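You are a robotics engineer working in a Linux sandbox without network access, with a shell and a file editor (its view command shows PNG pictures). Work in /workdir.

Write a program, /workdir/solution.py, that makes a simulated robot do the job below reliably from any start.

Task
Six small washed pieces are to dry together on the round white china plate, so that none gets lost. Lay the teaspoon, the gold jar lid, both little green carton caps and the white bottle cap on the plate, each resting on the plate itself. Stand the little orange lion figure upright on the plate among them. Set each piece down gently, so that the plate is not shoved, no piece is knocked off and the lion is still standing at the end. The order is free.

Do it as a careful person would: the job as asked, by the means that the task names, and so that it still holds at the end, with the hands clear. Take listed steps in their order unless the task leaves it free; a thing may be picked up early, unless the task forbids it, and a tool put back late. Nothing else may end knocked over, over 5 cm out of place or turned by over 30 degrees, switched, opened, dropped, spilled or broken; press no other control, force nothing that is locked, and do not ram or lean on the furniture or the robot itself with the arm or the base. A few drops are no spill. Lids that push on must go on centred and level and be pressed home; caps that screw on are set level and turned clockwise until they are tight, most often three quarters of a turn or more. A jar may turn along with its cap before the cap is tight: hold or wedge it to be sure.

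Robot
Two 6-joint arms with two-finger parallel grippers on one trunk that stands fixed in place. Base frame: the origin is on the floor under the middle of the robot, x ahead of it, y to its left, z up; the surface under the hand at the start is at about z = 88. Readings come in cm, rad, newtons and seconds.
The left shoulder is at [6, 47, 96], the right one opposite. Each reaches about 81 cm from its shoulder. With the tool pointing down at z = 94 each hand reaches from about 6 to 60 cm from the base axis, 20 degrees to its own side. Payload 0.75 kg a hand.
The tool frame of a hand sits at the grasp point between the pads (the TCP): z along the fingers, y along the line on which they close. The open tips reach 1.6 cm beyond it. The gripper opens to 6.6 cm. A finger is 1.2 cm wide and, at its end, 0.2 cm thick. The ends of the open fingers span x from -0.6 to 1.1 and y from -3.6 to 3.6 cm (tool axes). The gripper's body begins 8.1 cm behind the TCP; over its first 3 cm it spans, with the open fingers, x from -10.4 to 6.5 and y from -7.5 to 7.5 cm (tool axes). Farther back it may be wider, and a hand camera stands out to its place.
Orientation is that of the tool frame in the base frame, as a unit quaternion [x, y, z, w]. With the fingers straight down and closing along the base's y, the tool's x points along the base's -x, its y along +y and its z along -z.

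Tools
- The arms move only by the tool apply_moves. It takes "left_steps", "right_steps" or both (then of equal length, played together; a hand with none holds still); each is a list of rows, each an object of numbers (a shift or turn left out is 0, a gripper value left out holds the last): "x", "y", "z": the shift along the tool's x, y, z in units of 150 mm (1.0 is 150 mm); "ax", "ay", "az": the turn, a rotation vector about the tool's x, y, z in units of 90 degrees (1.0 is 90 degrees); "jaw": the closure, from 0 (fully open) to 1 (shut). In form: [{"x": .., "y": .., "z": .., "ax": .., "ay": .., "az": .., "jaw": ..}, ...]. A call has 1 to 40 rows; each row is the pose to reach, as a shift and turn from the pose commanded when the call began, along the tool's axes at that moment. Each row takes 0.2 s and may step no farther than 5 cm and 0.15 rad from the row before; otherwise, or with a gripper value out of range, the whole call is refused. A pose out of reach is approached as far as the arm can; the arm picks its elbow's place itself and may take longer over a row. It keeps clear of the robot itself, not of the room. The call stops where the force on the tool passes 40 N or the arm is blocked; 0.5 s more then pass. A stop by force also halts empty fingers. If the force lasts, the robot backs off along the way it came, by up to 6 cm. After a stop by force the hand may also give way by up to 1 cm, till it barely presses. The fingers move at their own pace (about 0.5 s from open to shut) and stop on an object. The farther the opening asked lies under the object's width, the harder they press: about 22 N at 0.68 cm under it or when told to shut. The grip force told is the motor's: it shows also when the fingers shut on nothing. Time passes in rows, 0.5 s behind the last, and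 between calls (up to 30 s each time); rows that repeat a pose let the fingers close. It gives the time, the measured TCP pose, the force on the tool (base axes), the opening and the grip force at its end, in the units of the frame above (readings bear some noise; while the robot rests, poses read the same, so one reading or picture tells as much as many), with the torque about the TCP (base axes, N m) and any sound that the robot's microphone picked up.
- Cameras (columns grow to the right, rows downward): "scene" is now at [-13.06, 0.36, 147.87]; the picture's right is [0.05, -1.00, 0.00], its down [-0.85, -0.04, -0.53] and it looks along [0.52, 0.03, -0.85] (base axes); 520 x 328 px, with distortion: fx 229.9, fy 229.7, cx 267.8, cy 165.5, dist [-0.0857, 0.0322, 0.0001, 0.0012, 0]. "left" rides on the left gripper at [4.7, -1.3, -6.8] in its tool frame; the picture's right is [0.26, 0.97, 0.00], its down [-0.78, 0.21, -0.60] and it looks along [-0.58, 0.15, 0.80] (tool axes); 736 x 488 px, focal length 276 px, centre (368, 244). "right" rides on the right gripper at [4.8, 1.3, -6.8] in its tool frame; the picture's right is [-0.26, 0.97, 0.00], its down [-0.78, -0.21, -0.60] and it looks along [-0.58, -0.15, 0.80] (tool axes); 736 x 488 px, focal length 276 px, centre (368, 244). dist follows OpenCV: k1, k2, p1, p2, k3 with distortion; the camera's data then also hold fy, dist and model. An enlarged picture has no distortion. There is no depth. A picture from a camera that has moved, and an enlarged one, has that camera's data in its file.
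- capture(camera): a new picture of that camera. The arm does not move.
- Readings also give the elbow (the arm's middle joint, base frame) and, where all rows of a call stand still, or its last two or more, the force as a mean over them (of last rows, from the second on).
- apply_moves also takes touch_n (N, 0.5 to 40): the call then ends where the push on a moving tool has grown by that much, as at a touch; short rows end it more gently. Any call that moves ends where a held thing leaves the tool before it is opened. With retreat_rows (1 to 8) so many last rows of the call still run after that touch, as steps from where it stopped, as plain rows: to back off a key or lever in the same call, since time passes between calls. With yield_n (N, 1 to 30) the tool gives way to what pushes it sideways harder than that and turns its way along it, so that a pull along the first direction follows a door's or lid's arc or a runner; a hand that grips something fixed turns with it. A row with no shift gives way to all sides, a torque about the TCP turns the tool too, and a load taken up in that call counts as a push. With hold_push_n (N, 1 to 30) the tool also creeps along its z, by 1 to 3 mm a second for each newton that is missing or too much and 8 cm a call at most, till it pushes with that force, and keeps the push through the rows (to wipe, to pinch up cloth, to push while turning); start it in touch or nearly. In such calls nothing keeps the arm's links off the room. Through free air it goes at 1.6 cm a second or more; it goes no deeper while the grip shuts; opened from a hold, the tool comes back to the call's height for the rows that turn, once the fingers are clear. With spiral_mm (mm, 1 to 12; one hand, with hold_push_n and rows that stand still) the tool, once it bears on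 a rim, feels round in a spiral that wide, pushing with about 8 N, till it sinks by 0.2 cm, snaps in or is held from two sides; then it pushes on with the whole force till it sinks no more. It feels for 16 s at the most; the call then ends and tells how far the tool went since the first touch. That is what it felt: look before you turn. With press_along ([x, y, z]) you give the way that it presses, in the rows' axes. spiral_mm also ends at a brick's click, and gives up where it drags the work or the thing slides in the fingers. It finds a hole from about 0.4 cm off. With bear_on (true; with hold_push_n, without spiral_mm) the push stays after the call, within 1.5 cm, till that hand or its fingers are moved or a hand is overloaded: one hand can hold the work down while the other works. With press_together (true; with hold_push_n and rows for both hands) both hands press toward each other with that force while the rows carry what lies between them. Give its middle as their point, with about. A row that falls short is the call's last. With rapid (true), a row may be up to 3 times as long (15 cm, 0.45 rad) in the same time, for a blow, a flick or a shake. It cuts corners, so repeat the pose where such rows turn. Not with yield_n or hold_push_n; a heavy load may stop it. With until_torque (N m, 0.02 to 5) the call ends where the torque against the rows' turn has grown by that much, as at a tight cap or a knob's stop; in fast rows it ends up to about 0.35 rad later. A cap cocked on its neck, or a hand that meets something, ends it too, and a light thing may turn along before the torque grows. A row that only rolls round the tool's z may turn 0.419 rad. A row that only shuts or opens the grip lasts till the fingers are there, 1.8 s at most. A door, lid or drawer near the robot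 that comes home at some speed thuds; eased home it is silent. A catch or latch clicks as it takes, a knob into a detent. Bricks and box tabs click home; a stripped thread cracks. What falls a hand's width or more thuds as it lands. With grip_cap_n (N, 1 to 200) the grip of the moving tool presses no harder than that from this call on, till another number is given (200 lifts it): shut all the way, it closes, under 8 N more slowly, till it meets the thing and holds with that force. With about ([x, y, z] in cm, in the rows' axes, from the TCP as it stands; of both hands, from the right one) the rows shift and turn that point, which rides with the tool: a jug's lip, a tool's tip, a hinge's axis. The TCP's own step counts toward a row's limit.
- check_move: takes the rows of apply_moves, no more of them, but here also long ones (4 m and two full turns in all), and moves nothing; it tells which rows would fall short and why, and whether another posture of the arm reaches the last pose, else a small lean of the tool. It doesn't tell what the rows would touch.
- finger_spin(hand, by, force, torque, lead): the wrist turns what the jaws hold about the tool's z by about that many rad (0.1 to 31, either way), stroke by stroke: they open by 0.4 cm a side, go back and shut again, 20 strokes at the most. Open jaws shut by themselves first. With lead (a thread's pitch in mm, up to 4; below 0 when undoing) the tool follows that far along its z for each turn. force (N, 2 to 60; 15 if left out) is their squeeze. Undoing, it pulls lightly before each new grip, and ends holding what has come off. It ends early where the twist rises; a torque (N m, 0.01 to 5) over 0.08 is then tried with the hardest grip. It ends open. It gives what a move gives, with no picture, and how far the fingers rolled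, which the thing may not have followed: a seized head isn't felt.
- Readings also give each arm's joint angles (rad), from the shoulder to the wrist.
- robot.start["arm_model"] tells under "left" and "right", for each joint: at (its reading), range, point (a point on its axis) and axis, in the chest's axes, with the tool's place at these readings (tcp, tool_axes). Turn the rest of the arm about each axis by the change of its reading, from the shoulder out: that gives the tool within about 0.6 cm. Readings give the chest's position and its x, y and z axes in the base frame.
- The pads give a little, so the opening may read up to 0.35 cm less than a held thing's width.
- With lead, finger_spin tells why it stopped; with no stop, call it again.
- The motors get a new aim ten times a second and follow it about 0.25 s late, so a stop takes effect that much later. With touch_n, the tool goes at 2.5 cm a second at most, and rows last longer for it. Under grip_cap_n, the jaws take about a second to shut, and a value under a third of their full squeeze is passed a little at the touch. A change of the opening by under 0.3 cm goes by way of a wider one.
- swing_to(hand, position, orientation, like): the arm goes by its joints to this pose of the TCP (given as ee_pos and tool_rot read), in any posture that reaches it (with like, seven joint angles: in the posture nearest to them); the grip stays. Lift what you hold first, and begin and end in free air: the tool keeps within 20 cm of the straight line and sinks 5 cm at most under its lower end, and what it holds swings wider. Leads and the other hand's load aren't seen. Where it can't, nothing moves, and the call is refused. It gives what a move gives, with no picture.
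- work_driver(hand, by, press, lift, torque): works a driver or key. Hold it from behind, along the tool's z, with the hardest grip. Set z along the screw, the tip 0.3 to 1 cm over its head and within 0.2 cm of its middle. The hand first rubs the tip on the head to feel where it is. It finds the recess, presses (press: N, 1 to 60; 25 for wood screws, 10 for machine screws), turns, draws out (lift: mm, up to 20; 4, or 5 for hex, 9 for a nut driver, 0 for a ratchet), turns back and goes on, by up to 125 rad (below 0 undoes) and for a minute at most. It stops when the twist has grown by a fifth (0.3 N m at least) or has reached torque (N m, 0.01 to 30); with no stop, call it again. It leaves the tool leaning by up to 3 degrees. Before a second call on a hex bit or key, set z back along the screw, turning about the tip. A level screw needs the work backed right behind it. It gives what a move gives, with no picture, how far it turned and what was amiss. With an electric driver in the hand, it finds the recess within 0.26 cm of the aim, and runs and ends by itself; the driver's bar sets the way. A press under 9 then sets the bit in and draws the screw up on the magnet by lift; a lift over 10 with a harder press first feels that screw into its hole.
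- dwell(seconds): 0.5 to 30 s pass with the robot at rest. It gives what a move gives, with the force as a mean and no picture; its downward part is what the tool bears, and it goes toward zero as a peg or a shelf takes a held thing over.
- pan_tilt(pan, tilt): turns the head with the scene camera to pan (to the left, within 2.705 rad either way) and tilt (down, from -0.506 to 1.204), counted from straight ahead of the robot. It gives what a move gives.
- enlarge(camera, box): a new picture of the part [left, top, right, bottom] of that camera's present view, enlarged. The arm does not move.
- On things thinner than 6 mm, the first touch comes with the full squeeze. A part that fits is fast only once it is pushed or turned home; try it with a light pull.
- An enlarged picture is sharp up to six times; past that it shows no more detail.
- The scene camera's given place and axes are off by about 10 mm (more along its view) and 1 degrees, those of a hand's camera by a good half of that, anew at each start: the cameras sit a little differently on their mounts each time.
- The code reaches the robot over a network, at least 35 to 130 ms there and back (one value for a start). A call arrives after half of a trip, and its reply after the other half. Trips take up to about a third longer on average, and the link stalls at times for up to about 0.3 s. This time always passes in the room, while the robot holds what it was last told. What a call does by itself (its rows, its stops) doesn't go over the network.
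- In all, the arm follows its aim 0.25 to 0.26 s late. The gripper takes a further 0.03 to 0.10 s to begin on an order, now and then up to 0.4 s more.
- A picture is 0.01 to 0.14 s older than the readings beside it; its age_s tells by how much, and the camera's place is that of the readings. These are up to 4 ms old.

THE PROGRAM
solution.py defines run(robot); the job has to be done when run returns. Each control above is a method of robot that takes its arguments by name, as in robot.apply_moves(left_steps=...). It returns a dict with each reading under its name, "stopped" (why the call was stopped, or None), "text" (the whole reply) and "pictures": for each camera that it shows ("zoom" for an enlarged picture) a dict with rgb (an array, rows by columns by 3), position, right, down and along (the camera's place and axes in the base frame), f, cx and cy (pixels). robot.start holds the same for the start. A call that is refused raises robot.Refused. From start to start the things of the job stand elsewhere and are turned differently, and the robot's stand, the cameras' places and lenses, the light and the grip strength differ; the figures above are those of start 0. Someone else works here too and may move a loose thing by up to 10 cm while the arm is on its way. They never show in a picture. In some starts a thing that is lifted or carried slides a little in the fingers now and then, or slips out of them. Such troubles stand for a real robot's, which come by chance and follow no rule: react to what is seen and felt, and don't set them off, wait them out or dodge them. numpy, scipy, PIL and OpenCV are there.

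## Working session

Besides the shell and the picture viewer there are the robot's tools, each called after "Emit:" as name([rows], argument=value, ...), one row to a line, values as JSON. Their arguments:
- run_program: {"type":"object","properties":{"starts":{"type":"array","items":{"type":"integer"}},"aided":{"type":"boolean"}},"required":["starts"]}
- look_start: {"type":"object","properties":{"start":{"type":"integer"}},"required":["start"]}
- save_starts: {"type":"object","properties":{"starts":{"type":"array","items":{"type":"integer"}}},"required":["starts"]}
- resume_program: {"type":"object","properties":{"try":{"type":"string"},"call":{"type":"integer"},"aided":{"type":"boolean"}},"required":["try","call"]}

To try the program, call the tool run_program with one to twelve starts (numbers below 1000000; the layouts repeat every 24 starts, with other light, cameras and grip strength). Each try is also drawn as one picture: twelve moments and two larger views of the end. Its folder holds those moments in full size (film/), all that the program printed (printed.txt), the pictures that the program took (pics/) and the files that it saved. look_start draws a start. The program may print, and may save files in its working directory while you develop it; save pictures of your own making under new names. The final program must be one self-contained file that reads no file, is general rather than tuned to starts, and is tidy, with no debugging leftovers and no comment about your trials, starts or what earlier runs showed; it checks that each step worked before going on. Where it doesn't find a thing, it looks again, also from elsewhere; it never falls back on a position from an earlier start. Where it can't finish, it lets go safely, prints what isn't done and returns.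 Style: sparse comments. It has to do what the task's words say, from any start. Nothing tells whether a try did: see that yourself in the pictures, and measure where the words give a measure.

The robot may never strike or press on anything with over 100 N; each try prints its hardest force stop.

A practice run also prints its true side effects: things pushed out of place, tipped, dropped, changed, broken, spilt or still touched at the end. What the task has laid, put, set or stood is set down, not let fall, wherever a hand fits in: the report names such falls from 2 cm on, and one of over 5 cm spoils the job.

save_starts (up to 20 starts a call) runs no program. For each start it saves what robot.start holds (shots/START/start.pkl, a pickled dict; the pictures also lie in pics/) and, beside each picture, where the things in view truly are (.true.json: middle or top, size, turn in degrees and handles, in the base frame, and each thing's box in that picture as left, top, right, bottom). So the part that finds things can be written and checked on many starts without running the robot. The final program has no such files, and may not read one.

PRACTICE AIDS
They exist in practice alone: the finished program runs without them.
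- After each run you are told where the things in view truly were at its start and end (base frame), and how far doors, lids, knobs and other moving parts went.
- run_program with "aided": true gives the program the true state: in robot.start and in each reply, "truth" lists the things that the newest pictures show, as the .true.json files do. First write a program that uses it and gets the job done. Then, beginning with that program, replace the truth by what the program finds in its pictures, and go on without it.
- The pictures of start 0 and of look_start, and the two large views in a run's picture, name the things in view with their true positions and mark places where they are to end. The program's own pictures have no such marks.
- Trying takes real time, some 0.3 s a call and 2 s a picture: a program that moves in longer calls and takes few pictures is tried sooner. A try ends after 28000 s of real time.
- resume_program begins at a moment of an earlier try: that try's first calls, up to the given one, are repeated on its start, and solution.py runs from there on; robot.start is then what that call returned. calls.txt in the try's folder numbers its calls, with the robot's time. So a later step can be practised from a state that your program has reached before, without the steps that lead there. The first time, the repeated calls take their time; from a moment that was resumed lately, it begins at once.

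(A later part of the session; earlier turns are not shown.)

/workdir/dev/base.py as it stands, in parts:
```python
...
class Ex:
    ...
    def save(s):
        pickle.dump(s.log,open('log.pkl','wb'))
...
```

Emit:
run_program(starts=[0,1,2], aided=true)

```text
start 0: the program ran to its end; ended at 101 s after 117 calls; force stops 0; side effects: none; picture: runs/005_start0/film.png
truly, at the start (base frame, cm): teaspoon middle [28.8, -32.9, 88.7], turned -41.0 degrees; side plate middle [42.0, -6.0, 89.0], turned -171.0 degrees; lid middle [50.0, -22.0, 88.7], turned -90.0 degrees; lid middle [39.0, 16.0, 88.5], turned -90.0 degrees; lid middle [40.0, -20.0, 88.5], turned -90.0 degrees; washing-up liquid cap middle [30.0, 12.0, 88.9], turned -90.0 degrees; lion straw topper middle [57.4, 3.8, 90.0], turned 34.0 degrees; top linen unit drawer middle [42.1, 4.1, 77.2], slid to 0.0 (shut 0.0, open 38.5); spray bottle trigger middle [65.0, -18.3, 110.5], turned to -0.0 degrees (shut 0.0, open 20.0); spray bottle middle [65.0, -22.0, 101.5], turned -90.0 degrees; kitchen roll middle [65.0, 26.0, 99.5], turned -90.0 degrees
truly, at the end (base frame, cm): teaspoon middle [28.8, -32.9, 88.7], turned -41.0 degrees; side plate middle [42.0, -6.0, 89.0], turned -171.0 degrees; lid middle [50.0, -22.0, 88.7], turned -90.0 degrees; lid middle [39.0, 16.0, 88.5], turned -90.0 degrees; lid middle [40.0, -20.0, 88.5], turned -90.0 degrees; washing-up liquid cap middle [30.0, 12.0, 88.9], turned -90.0 degrees; lion straw topper middle [57.4, 3.8, 90.0], turned 34.0 degrees; heater temperature dial middle [44.8, -46.5, 143.0], turned to 0.0 degrees (shut -45.0, open 45.0); kitchen roll middle [65.0, 26.0, 99.5], turned -90.0 degrees; spray bottle trigger middle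 [65.0, -18.3, 110.5], turned to -0.0 degrees (shut 0.0, open 20.0); spray bottle middle [65.0, -22.0, 101.5], turned -90.0 degrees; pure water lever middle [64.0, -52.7, 93.0], turned to 0.0 degrees (shut 0.0, open 80.0)
truly, parts that move: top linen unit drawer slides from 0 (shut) to 385 (open) mm: 0 at the start, 0 to 0 on the way, 0 at the end; spray bottle trigger turns from 0 (shut) to 20 (open) degrees: -0 at the start, -0 to -0 on the way, -0 at the end; pure water lever turns from 0 (shut) to 80 (open) degrees: 0 at the start, 0 to 0 on the way, 0 at the end; heater temperature dial turns from -45 (shut) to 45 (open) degrees: 0 at the start, 0 to 0 on the way, 0 at the end; second linen unit drawer slides from 0 (shut) to 385 (open) mm: 0 at the start, 0 to 0 on the way, 0 at the end
[ 33.  12. 104.] -0.8 0 off [ 0.08 -0.14 -1.73] [ 1.81  1.35 -0.32] [13.4, -18.6, 6.1]
left [ 33.  12. 104.] -0.8 0.25 off [ 0.16 -0.09 -1.63] [1.64 1.68 0.17] [11.7, -13.4, 5.2]
left [ 33.  12. 104.] -0.8 0.5 off [ 0.17 -0.08 -1.51] [ 1.74  1.53 -0.1 ] [11.0, -12.5, 3.6]
left [ 38.   6. 100.] -0.8 0.5 off [-0.36  0.24 -0.83] [ 1.16  1.02 -0.16] [-10.1, 12.5, -3.6]
left [ 44.   0. 100.] -0.8 0.5 off [-0.29  0.17 -0.94] [ 1.    0.94 -0.21] [-15.2, 18.4, -5.5]
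left [ 38.   6. 100.] -0.8 0.25 off [ 0.37  0.01 -2.21] [1.81 1.22 0.18] [13.9, -17.4, 0.7]
left [ 36.   8. 100.] -0.8 0 off [-0.11  0.12 -0.69] [ 0.58  0.5  -0.06] [-11.4, 13.4, -5.4]
left [36.  8. 98.] -0.8 0 off [ 0.01  0.06 -0.31] [ 0.24  0.27 -0.06] [2.4, -2.6, 6.5]
left [ 36.   8. 100.] -0.8 0 off [-0.14  0.19 -0.99] [ 0.93  0.73 -0.06] [-12.7, 14.2, -7.6]
left [ 28.  14. 108.] -0.8 0 off [ 0.4  -0.27 -1.38] [ 1.42  1.01 -0.06] [12.0, -15.4, 4.2]
right [ 30. -24. 108.] -0.8 0 off [-0.13 -0.2  -0.55] [-0.72  0.82 -0.3 ] [-3.5, -4.9, -1.8]
right [ 33. -22. 104.] -0.8 0 off [-0.34 -0.16 -0.43] [-0.76  0.92 -0.04] [-10.4, -9.1, -5.2]
right [ 36. -18. 102.] -0.8 0 off [-0.2  -0.38 -0.54] [-0.91  0.98 -0.04] [-10.6, -11.7, -4.2]
right [ 33. -22. 104.] -0.8 0 off [ 0.19  0.2  -1.17] [-0.96  1.09 -0.04] [11.6, 11.5, 3.7]
right [ 33. -22. 104.] -0.4 0 off [ 0.15  0.1  -1.15] [-1.19  1.28  0.51] [9.1, 8.9, 1.8]
right [ 33. -22. 104.] 0 0 off [ 0.12  0.05 -1.14] [-1.26  1.26  0.46] [8.1, 6.8, 0.1]
right [ 33. -22. 104.] -1.4 0 off [ 0.    0.04 -1.19] [-1.25  1.49 -0.19] [6.2, 7.0, 1.9]
right [ 33. -22. 104.] -0.8 0 off [ 0.04  0.01 -1.15] [-1.3   1.32  0.21] [1.8, 1.1, -3.8]
right [ 33. -22. 104.] -0.8 0.25 off [ 0.07  0.12 -1.1 ] [-1.26  1.56  0.26] [10.5, 11.8, 5.0]
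right [ 33. -22. 104.] -0.8 0.5 off [ 0.03  0.13 -0.94] [-1.29  1.33  0.19] [9.2, 10.1, 5.3]
right [ 38. -16. 100.] -0.8 0.5 off [-0.25 -0.44 -0.78] [-0.93  1.12  0.11] [-8.7, -10.1, -1.7]
right [ 44. -10. 100.] -0.8 0.5 off [-0.17 -0.22 -0.67] [-0.67  0.59 -0.01] [-12.3, -13.4, -5.4]
right [ 38. -16. 100.] -0.8 0.25 off [ 0.2   0.06 -1.53] [-1.22  1.21  0.12] [14.2, 11.2, 1.3]
right [ 36. -18. 100.] -0.8 0 off [-0.13 -0.26 -0.48] [-0.39  0.33  0.06] [-11.8, -10.6, -5.4]
right [ 36. -18.  98.] -0.8 0 off [-0.05 -0.16 -0.15] [-0.39  0.33  0.06] [-0.7, -2.3, 4.2]
right [ 36. -18. 100.] -0.8 0 off [-0.11 -0.23 -1.04] [-1.06  1.04  0.06] [-7.4, -8.7, -7.8]
right [ 28. -24. 108.] -0.8 0 off [ 0.32  0.19 -0.89] [-1.17  1.    0.06] [10.9, 10.6, 4.7]

start 1: the program ran to its end; ended at 106 s after 117 calls; force stops 0; side effects: none; picture: runs/005_start1/film.png
truly, at the start (base frame, cm): teaspoon middle [29.0, -21.9, 88.7], turned -99.0 degrees; side plate middle [40.8, 0.6, 89.0], turned -94.0 degrees; lid middle [50.0, -17.0, 88.7], turned -90.0 degrees; lid middle [39.0, 21.0, 88.5], turned -90.0 degrees; lid middle [40.0, -15.0, 88.5], turned -90.0 degrees; washing-up liquid cap middle [30.0, 17.0, 88.9], turned -90.0 degrees; lion straw topper middle [58.7, 11.2, 90.0], turned -115.0 degrees; top linen unit drawer middle [42.1, 9.1, 77.2], slid to 0.0 (shut 0.0, open 38.5); spray bottle trigger middle [65.0, -13.3, 110.5], turned to -0.0 degrees (shut 0.0, open 20.0); spray bottle middle [65.0, -17.0, 101.5], turned -90.0 degrees; kitchen roll middle [65.0, 31.0, 99.5], turned -90.0 degrees; heater power button middle [45.4, -26.3, 144.0], slid to -0.0 (shut 0.0, open 0.4)
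truly, at the end (base frame, cm): teaspoon middle [29.0, -21.9, 88.7], turned -99.0 degrees; side plate middle [40.8, 0.6, 89.0], turned -94.0 degrees; lid middle [50.0, -17.0, 88.7], turned -90.0 degrees; lid middle [39.0, 21.0, 88.5], turned -90.0 degrees; lid middle [40.0, -15.0, 88.5], turned -90.0 degrees; washing-up liquid cap middle [30.0, 17.0, 88.9], turned -90.0 degrees; lion straw topper middle [58.7, 11.2, 90.0], turned -115.0 degrees; heater temperature dial middle [44.8, -41.5, 143.0], turned to 0.0 degrees (shut -45.0, open 45.0); kitchen roll middle [65.0, 31.0, 99.5], turned -90.0 degrees; pure water lever middle [64.0, -47.7, 93.0], turned to 0.0 degrees (shut 0.0, open 80.0); spray bottle trigger middle [65.0, -13.3, 110.5], turned to -0.0 degrees (shut 0.0, open 20.0); spray bottle middle [65.0, -17.0, 101.5], turned -90.0 degrees; filtered water lever middle [64.0, -55.4, 93.0], turned to 0.0 degrees (shut 0.0, open 80.0)
truly, parts that move: top linen unit drawer slides from 0 (shut) to 385 (open) mm: 0 at the start, 0 to 0 on the way, 0 at the end; spray bottle trigger turns from 0 (shut) to 20 (open) degrees: -0 at the start, -0 to -0 on the way, -0 at the end; heater power button slides from 0 (shut) to 4 (open) mm: -0 at the start, -0 to -0 on the way, -0 at the end; heater temperature dial turns from -45 (shut) to 45 (open) degrees: 0 at the start, 0 to 0 on the way, 0 at the end; filtered water lever turns from 0 (shut) to 80 (open) degrees: 0 at the start, 0 to 0 on the way, 0 at the end; pure water lever turns from 0 (shut) to 80 (open) degrees: 0 at the start, 0 to 0 on the way, 0 at the end; second linen unit drawer slides from 0 (shut) to 385 (open) mm: 0 at the start, 0 to 0 on the way, 0 at the end
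4, -13.2, 3.8]
left [ 33.  12. 104.] -0.8 0 off [ 0.09 -0.14 -1.69] [ 1.66  1.29 -0.32] [7.6, -10.5, 2.1]
left [ 33.  12. 104.] -0.8 0.25 off [ 0.21 -0.1  -1.68] [1.91 1.43 0.07] [10.4, -13.2, 4.9]
left [ 33.  12. 104.] -0.8 0.5 off [ 0.11  0.05 -1.67] [1.82 1.52 0.07] [8.9, -12.1, 3.1]
left [ 38.   6. 100.] -0.8 0.5 off [-0.24  0.01 -0.75] [1.02 0.84 0.07] [-6.7, 7.8, 0.2]
left [ 44.   0. 100.] -0.8 0.5 off [-0.27  0.22 -0.86] [ 0.85  0.64 -0.08] [-14.5, 16.8, -5.8]
left [ 38.   6. 100.] -0.8 0.25 off [ 0.26  0.02 -2.51] [1.86 1.34 0.22] [14.2, -15.5, 1.0]
left [ 36.   8. 100.] -0.8 0 off [-0.1   0.16 -0.65] [0.8  0.41 0.15] [-8.8, 13.2, -4.9]
left [36.  8. 98.] -0.8 0 off [-0.13  0.18 -0.56] [0.75 0.3  0.15] [2.8, -3.3, 4.9]
left [ 36.   8. 100.] -0.8 0 off [-0.11  0.15 -0.82] [0.95 0.47 0.04] [-11.5, 15.3, -6.2]
left [ 28.  14. 108.] -0.8 0 off [ 0.4  -0.54 -1.43] [ 1.79  0.99 -0.06] [10.5, -13.5, 4.1]
right [ 30. -24. 108.] -0.8 0 off [-0.24 -0.07 -0.5 ] [-0.69  0.45 -0.3 ] [-9.3, -10.2, -7.1]
right [ 33. -22. 104.] -0.8 0 off [-0.41 -0.14 -0.59] [-0.88  0.62 -0.04] [-11.3, -8.4, -5.4]
right [ 36. -18. 102.] -0.8 0 off [-0.13 -0.07 -0.62] [-0.88  0.62 -0.04] [-11.3, -11.8, -4.9]
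right [ 33. -22. 104.] -0.8 0 off [ 0.19  0.34 -1.51] [-1.36  1.17 -0.04] [12.0, 12.3, 2.3]
right [ 33. -22. 104.] -0.4 0 off [ 0.09  0.16 -1.46] [-1.42  1.82  0.4 ] [8.2, 7.7, 0.1]
right [ 33. -22. 104.] 0 0 off [ 0.09  0.14 -1.4 ] [-1.37  1.6   0.46] [7.1, 7.9, -1.5]
right [ 33. -22. 104.] -1.4 0 off [ 0.08  0.1  -1.33] [-1.49  1.59 -0.12] [5.1, 3.9, -1.4]
right [ 33. -22. 104.] -0.8 0 off [ 0.09  0.08 -1.29] [-1.44  1.63  0.47] [5.8, 4.9, -2.4]
right [ 33. -22. 104.] -0.8 0.25 off [ 0.11  0.16 -1.15] [-1.57  1.45  0.07] [11.4, 10.4, 3.8]
right [ 33. -22. 104.] -0.8 0.5 off [ 0.05  0.11 -1.07] [-1.34  1.46  0.16] [10.2, 10.9, 4.1]
right [ 38. -16. 100.] -0.8 0.5 off [-0.08 -0.46 -0.65] [-0.84  0.91  0.08] [-9.5, -10.3, -2.8]
right [ 44. -10. 100.] -0.8 0.5 off [-0.01 -0.3  -0.66] [-0.64  0.73  0.13] [-12.3, -13.1, -4.7]
right [ 38. -16. 100.] -0.8 0.25 off [ 0.2   0.04 -1.81] [-1.22  1.46  0.25] [13.6, 12.1, -0.1]
right [ 36. -18. 100.] -0.8 0 off [-0.14 -0.29 -0.53] [-0.57  0.75 -0.19] [-8.4, -9.3, -2.8]
right [ 36. -18.  98.] -0.8 0 off [-0.02 -0.07 -0.07] [-0.28  0.38 -0.04] [3.0, 1.3, 5.8]
right [ 36. -18. 100.] -0.8 0 off [-0.11 -0.14 -0.93] [-1.    1.19 -0.04] [-7.6, -9.4, -6.5]
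right [ 28. -24. 108.] -0.8 0 off [ 0.54  0.2  -1.06] [-1.15  1.25  0.21] [11.5, 10.4, 4.6]

start 2: the program ran to its end; ended at 106 s after 117 calls; force stops 0; side effects: none; picture: runs/005_start2/film.png
truly, at the start (base frame, cm): teaspoon middle [41.8, -28.7, 88.7], turned 9.0 degrees; side plate middle [44.6, -6.1, 89.0], turned 96.0 degrees; lid middle [55.0, -22.0, 88.7], turned -90.0 degrees; lid middle [44.0, 16.0, 88.5], turned -90.0 degrees; lid middle [45.0, -20.0, 88.5], turned -90.0 degrees; washing-up liquid cap middle [35.0, 12.0, 88.9], turned -90.0 degrees; lion straw topper middle [57.2, 13.8, 90.0], turned -25.0 degrees; spray bottle trigger middle [70.0, -18.3, 110.5], turned to -0.0 degrees (shut 0.0, open 20.0); spray bottle middle [70.0, -22.0, 101.5], turned -90.0 degrees; top linen unit drawer middle [47.1, 4.1, 77.2], slid to 0.0 (shut 0.0, open 38.5)
truly, at the end (base frame, cm): teaspoon middle [41.8, -28.7, 88.7], turned 9.0 degrees; side plate middle [44.6, -6.1, 89.0], turned 96.0 degrees; lid middle [55.0, -22.0, 88.7], turned -90.0 degrees; lid middle [44.0, 16.0, 88.5], turned -90.0 degrees; lid middle [45.0, -20.0, 88.5], turned -90.0 degrees; washing-up liquid cap middle [35.0, 12.0, 88.9], turned -90.0 degrees; lion straw topper middle [57.2, 13.8, 90.0], turned -25.0 degrees; kitchen roll middle [70.0, 26.0, 99.5], turned -90.0 degrees; spray bottle trigger middle [70.0, -18.3, 110.5], turned to -0.0 degrees (shut 0.0, open 20.0)
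truly, parts that move: spray bottle trigger turns from 0 (shut) to 20 (open) degrees: -0 at the start, -0 to -0 on the way, -0 at the end; top linen unit drawer slides from 0 (shut) to 385 (open) mm: 0 at the start, 0 to 0 on the way, 0 at the end; second linen unit drawer slides from 0 (shut) to 385 (open) mm: 0 at the start, 0 to 0 on the way, 0 at the end
5]
left [ 33.  12. 104.] -0.8 0 off [ 0.02 -0.05 -1.63] [ 1.86  1.45 -0.32] [3.1, -5.0, -1.0]
left [ 33.  12. 104.] -0.8 0.25 off [ 0.12 -0.06 -1.69] [2.   1.65 0.21] [12.1, -15.5, 4.1]
left [ 33.  12. 104.] -0.8 0.5 off [ 0.05  0.02 -1.57] [ 1.78  1.27 -0.15] [10.7, -14.0, 3.8]
left [ 38.   6. 100.] -0.8 0.5 off [-0.32  0.3  -0.74] [ 0.97  0.59 -0.15] [-11.2, 13.4, -2.9]
left [ 44.   0. 100.] -0.8 0.5 off [-0.26 -0.09 -1.08] [ 0.83  0.53 -0.17] [-16.5, 19.4, -5.9]
left [ 38.   6. 100.] -0.8 0.25 off [ 0.17 -0.08 -2.18] [ 2.14  1.33 -0.01] [15.0, -18.5, 1.7]
left [ 36.   8. 100.] -0.8 0 off [-0.21  0.14 -0.56] [0.81 0.15 0.19] [-11.7, 15.7, -5.3]
left [36.  8. 98.] -0.8 0 off [-0.01 -0.14 -0.19] [ 0.47 -0.07  0.3 ] [3.1, -2.2, 7.2]
left [ 36.   8. 100.] -0.8 0 off [-0.15  0.06 -0.9 ] [1.16 0.38 0.19] [-11.7, 15.8, -7.8]
left [ 28.  14. 108.] -0.8 0 off [ 0.27 -0.33 -1.54] [1.8  0.73 0.15] [11.6, -15.2, 6.4]
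right [ 30. -24. 108.] -0.8 0 off [-0.16 -0.21 -0.43] [-0.67  0.71 -0.45] [-4.0, -5.3, -2.6]
right [ 33. -22. 104.] -0.8 0 off [-0.46 -0.23 -0.29] [-0.67  0.71 -0.04] [-9.9, -8.2, -5.3]
right [ 36. -18. 102.] -0.8 0 off [-0.4  -0.34 -0.4 ] [-0.82  0.77 -0.04] [-10.7, -11.7, -2.9]
right [ 33. -22. 104.] -0.8 0 off [-0.02  0.3  -0.94] [-1.06  1.04 -0.15] [10.8, 11.0, 2.0]
right [ 33. -22. 104.] -0.4 0 off [-0.03  0.11 -1.05] [-1.28  1.14  0.51] [12.1, 10.5, 4.8]
right [ 33. -22. 104.] 0 0 off [ 0.01  0.16 -1.05] [-1.15  1.03  0.23] [5.2, 5.3, 0.3]
right [ 33. -22. 104.] -1.4 0 off [ 0.    0.   -1.07] [-1.36  1.25 -0.19] [-1.2, -2.0, -6.2]
right [ 33. -22. 104.] -0.8 0 off [ 0.02 -0.03 -1.02] [-1.15  1.25  0.21] [0.2, 0.7, -4.1]
right [ 33. -22. 104.] -0.8 0.25 off [ 0.05  0.14 -1.08] [-1.52  1.58  0.24] [10.7, 10.7, 5.8]
right [ 33. -22. 104.] -0.8 0.5 off [ 0.04  0.09 -1.04] [-1.28  1.6   0.19] [10.1, 9.6, 4.8]
right [ 38. -16. 100.] -0.8 0.5 off [-0.29 -0.38 -0.63] [-0.93  1.12  0.11] [-8.6, -10.0, -2.1]
right [ 44. -10. 100.] -0.8 0.5 off [-0.28 -0.13 -0.61] [-0.75  0.92  0.25] [-12.0, -11.8, -4.1]
right [ 38. -16. 100.] -0.8 0.25 off [ 0.25  0.22 -1.44] [-1.21  1.23 -0.03] [11.5, 12.5, 0.4]
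right [ 36. -18. 100.] -0.8 0 off [-0.13 -0.19 -0.51] [-0.48  0.54 -0.04] [-9.4, -8.8, -4.4]
right [ 36. -18.  98.] -0.8 0 off [ 0.   -0.08 -0.01] [-0.24  0.27 -0.04] [2.3, 1.9, 7.2]
right [ 36. -18. 100.] -0.8 0 off [-0.18 -0.14 -1.12] [-0.91  0.98  0.06] [-6.9, -8.0, -7.3]
right [ 28. -24. 108.] -0.8 0 off [ 0.28  0.11 -0.75] [-1.02  0.94  0.06] [10.3, 9.4, 3.8]
```

```bash
cd /workdir; cat > dev/an.py <<'E'
import pickle,numpy as np,cv2,glob,sys
from PIL import Image
from scipy.spatial.transform import Rotation as Rt
np.set_printoptions(precision=2,suppress=True,linewidth=200)
def load(d): return pickle.load(open(f'/workdir/runs/{d}/log.pkl','rb'))
def montage(ims,cols,name,scale=1.0,labels=None):
    ims=[cv2.resize(np.ascontiguousarray(i),None,fx=scale,fy=scale,interpolation=cv2.INTER_AREA) if scale!=1 else np.ascontiguousarray(i).copy() for i in ims]
    h=max(i.shape[0] for i in ims); w=max(i.shape[1] for i in ims)
    rows=-(-len(ims)//cols)
    W=np.zeros((h*rows,w*cols,3),np.uint8)
    for k,i in enumerate(ims):
        if i.ndim==2: i=np.dstack([i]*3)
        if labels: cv2.putText(i,str(labels[k]),(3,14),0,0.5,(255,0,255),1)
        W[h*(k//cols):h*(k//cols)+i.shape[0],w*(k%cols):w*(k%cols)+i.shape[1]]=i
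    Image.fromarray(W).save('/workdir/'+name)
E
python3 - <<'E'
import sys; sys.path.insert(0,'dev')
from an import *
ims=[]
for s in range(3):
    L=load(f'005_start{s}')
    for e in L:
        if e['tag'] in('zoom teaspoon','zoom side plate','zoom lion straw topper'): ims.append(e['pic']['rgb'])
montage(ims,3,'m1.png')
L=load('005_start0')
montage([e['pic']['rgb'] for e in L if e['tag']=='shape'],3,'m2.png')
E
```

```text
(no output)
```

View /workdir/m1.png

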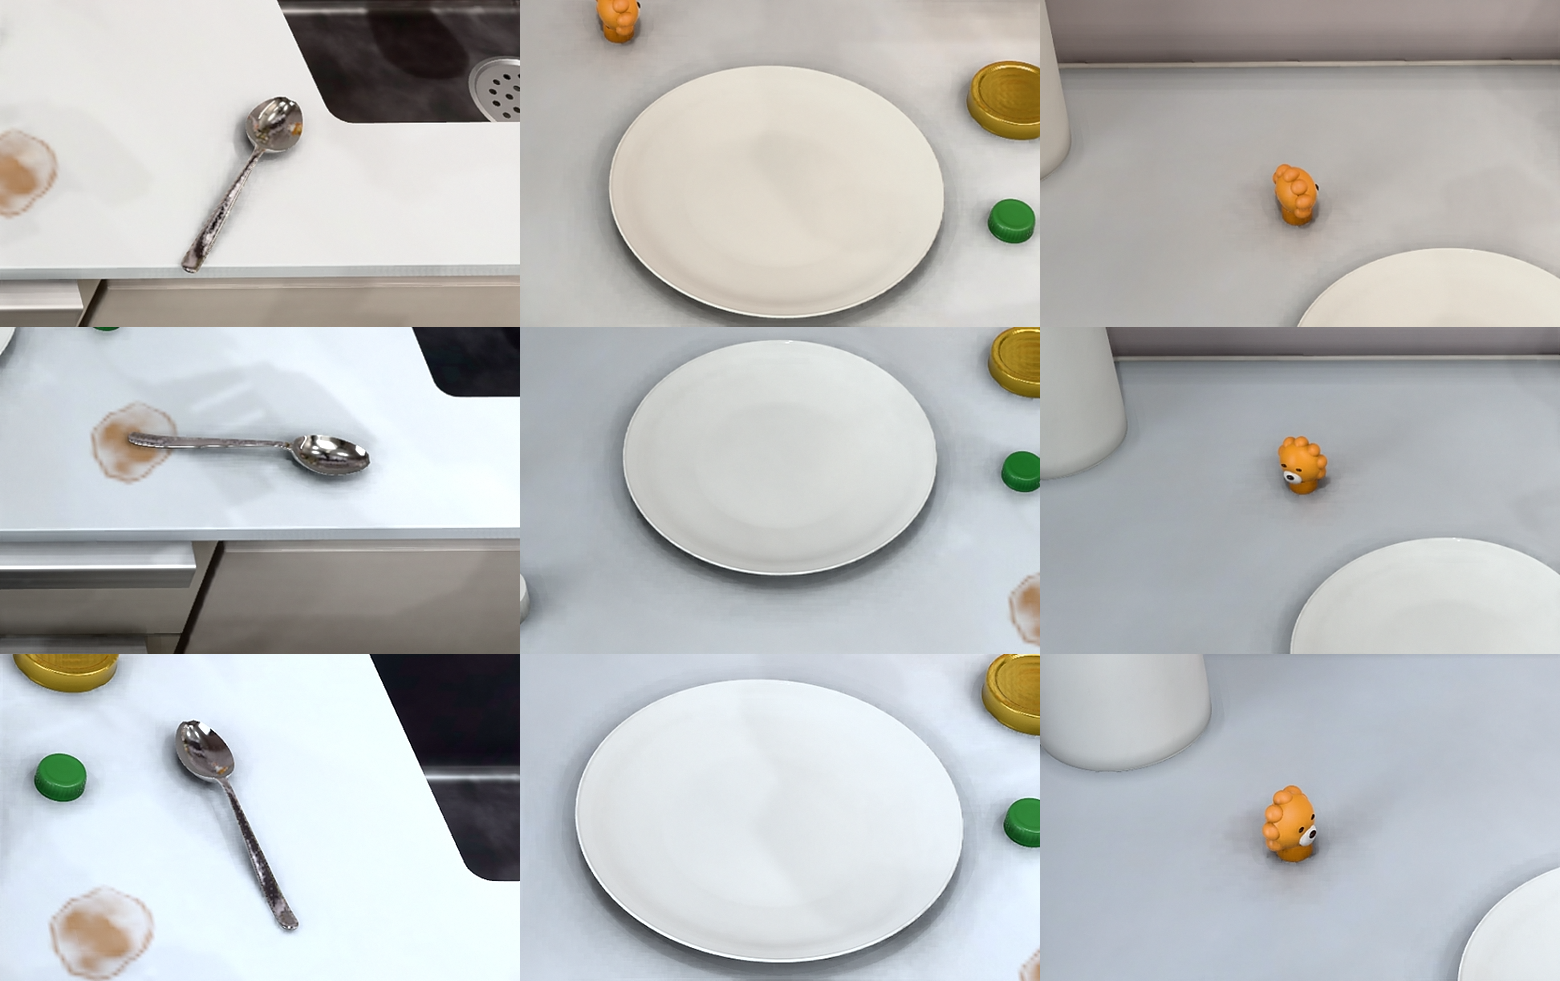

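View /workdir/m2.png

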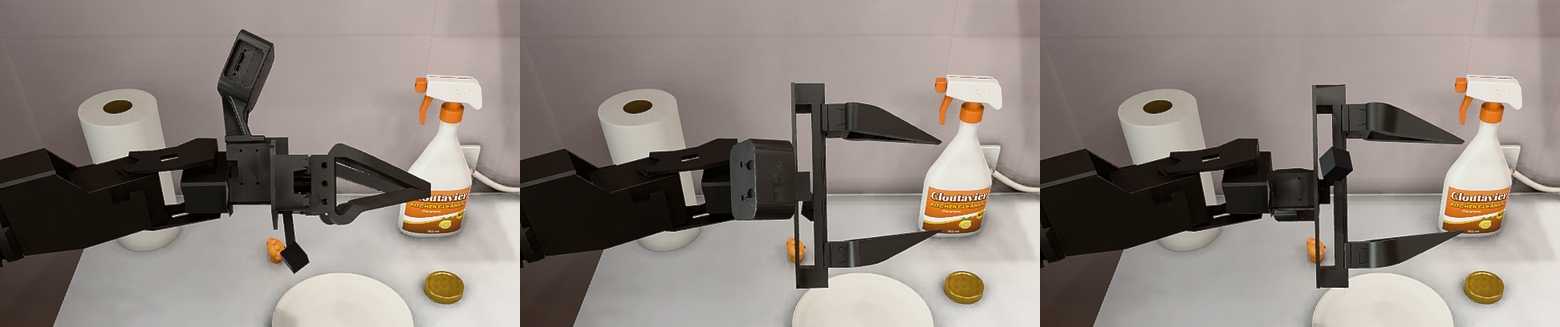

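```bash
cd /workdir; cat >> dev/an.py <<'E'
from scipy.optimize import least_squares
def model(t):
    c=np.array(t['centre']); a=np.linspace(0,2*np.pi,72,endpoint=False)
    ring=lambda r,z: np.stack([c[0]+r*np.cos(a),c[1]+r*np.sin(a),0*a+z],1)
    z0,z1=t.get('foot_top_z',(0,0))
    if t['name']=='side plate': return np.vstack([ring(9.92,z1-0.08),ring(5,z0)])
    if t['name']=='lid' or t['name'].startswith('washing'):
        r=t['size'][0]/2
        return np.vstack([ring(r,z0),ring(r,z1-0.1),ring(r-0.1,z1)])
def camR(p): return np.stack([p['right'],p['down'],p['along']],1)
def pnp_boxes(e):
    p=e['pic']; C=np.array(p['position']); R=Rt.from_matrix(camR(p)).as_matrix()
    obs=[(model(t),np.array(t['box'],float)) for t in e['truth'] if 'box' in t and model(t) is not None]
    H,W=p['rgb'].shape[:2]
    def res(x):
        Rr=Rt.from_rotvec(x[:3]).as_matrix()@R; o=[]
        for M,b in obs:
            d=(M-C-x[3:])@Rr; uv=d[:,:2]/d[:,2:]*p['f']+[p['cx'],p['cy']]
            bb=np.r_[uv.min(0),uv.max(0)]
            ok=(b>0)&(b<[W,H,W,H])
            if not ok.all(): continue
            o+=list(bb-b)
        return np.array(o)
    if len(res(np.zeros(6)))<12: return None
    r=least_squares(res,np.zeros(6),loss='soft_l1')
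    cov=np.linalg.inv(r.jac.T@r.jac)*0.16
    return Rt.from_rotvec(r.x[:3]).as_matrix(),C+r.x[3:],np.sqrt(np.mean(r.fun**2)),len(r.fun),np.sqrt(np.diag(cov))
E
python3 - <<'E'
import sys; sys.path.insert(0,'dev')
from an import *
for s in range(2):
    L=load(f'005_start{s}')
    for e in L:
        if e['tag']!='pose': continue
        h=e['h']; o=pnp_boxes(e)
        if o is None: continue
        dR,C,rms,n,sd=o
        p=np.array(e['read'][h+'_ee_pos']); R=Rt.from_quat(e['read'][h+'_tool_rot']).as_matrix()
        tcp=C+dR@(p-e['pic']['position'])
        w=np.degrees(Rt.from_matrix(dR).as_rotvec())
        print(s,h[0],np.array(e['read'][h+'_joint angles'])[[0,1,3,4,5,6]],'rot',w,'tool',R.T@w,'tcp',tcp-p,'%.2f'%rms,n,'%.2f'%np.degrees(sd[:3].max()))
E
```

```text
(no output)
```

```bash
cd /workdir; python3 - <<'E'
import sys; sys.path.insert(0,'dev')
from an import *
L=load(f'005_start1')
P=[e for e in L if e['tag']=='pose']
for e in P[:3]: print([(t['name'],t.get('box')) for t in e['truth']])
montage([P[i]['pic']['rgb'] for i in (0,2,6,9,11,14,17,19,28)],3,'m1.png',0.7)
E
```

```text
[('teaspoon', None), ('side plate', None), ('lid', None), ('lid', None), ('lid', None), ('washing-up liquid cap', None), ('lion straw topper', None), ('top linen unit drawer', None), ('heater temperature dial', None), ('kitchen roll', None), ('pure water lever', None), ('filtered water lever', None), ('spray bottle trigger', None), ('spray bottle', None)]
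[('teaspoon', None), ('side plate', None), ('lid', None), ('lid', None), ('lid', None), ('washing-up liquid cap', None), ('lion straw topper', None), ('top linen unit drawer', None), ('heater temperature dial', None), ('kitchen roll', None), ('pure water lever', None), ('spray bottle trigger', None), ('second linen unit drawer', None), ('filtered water lever', None), ('spray bottle', None)]
[('teaspoon', None), ('side plate', None), ('lid', None), ('lid', None), ('lid', None), ('washing-up liquid cap', None), ('lion straw topper', None), ('top linen unit drawer', None), ('heater temperature dial', None), ('kitchen roll', None), ('spray bottle trigger', None), ('spray bottle', None), ('second linen unit drawer', None), ('pure water lever', None), ('filtered water lever', None)]
```

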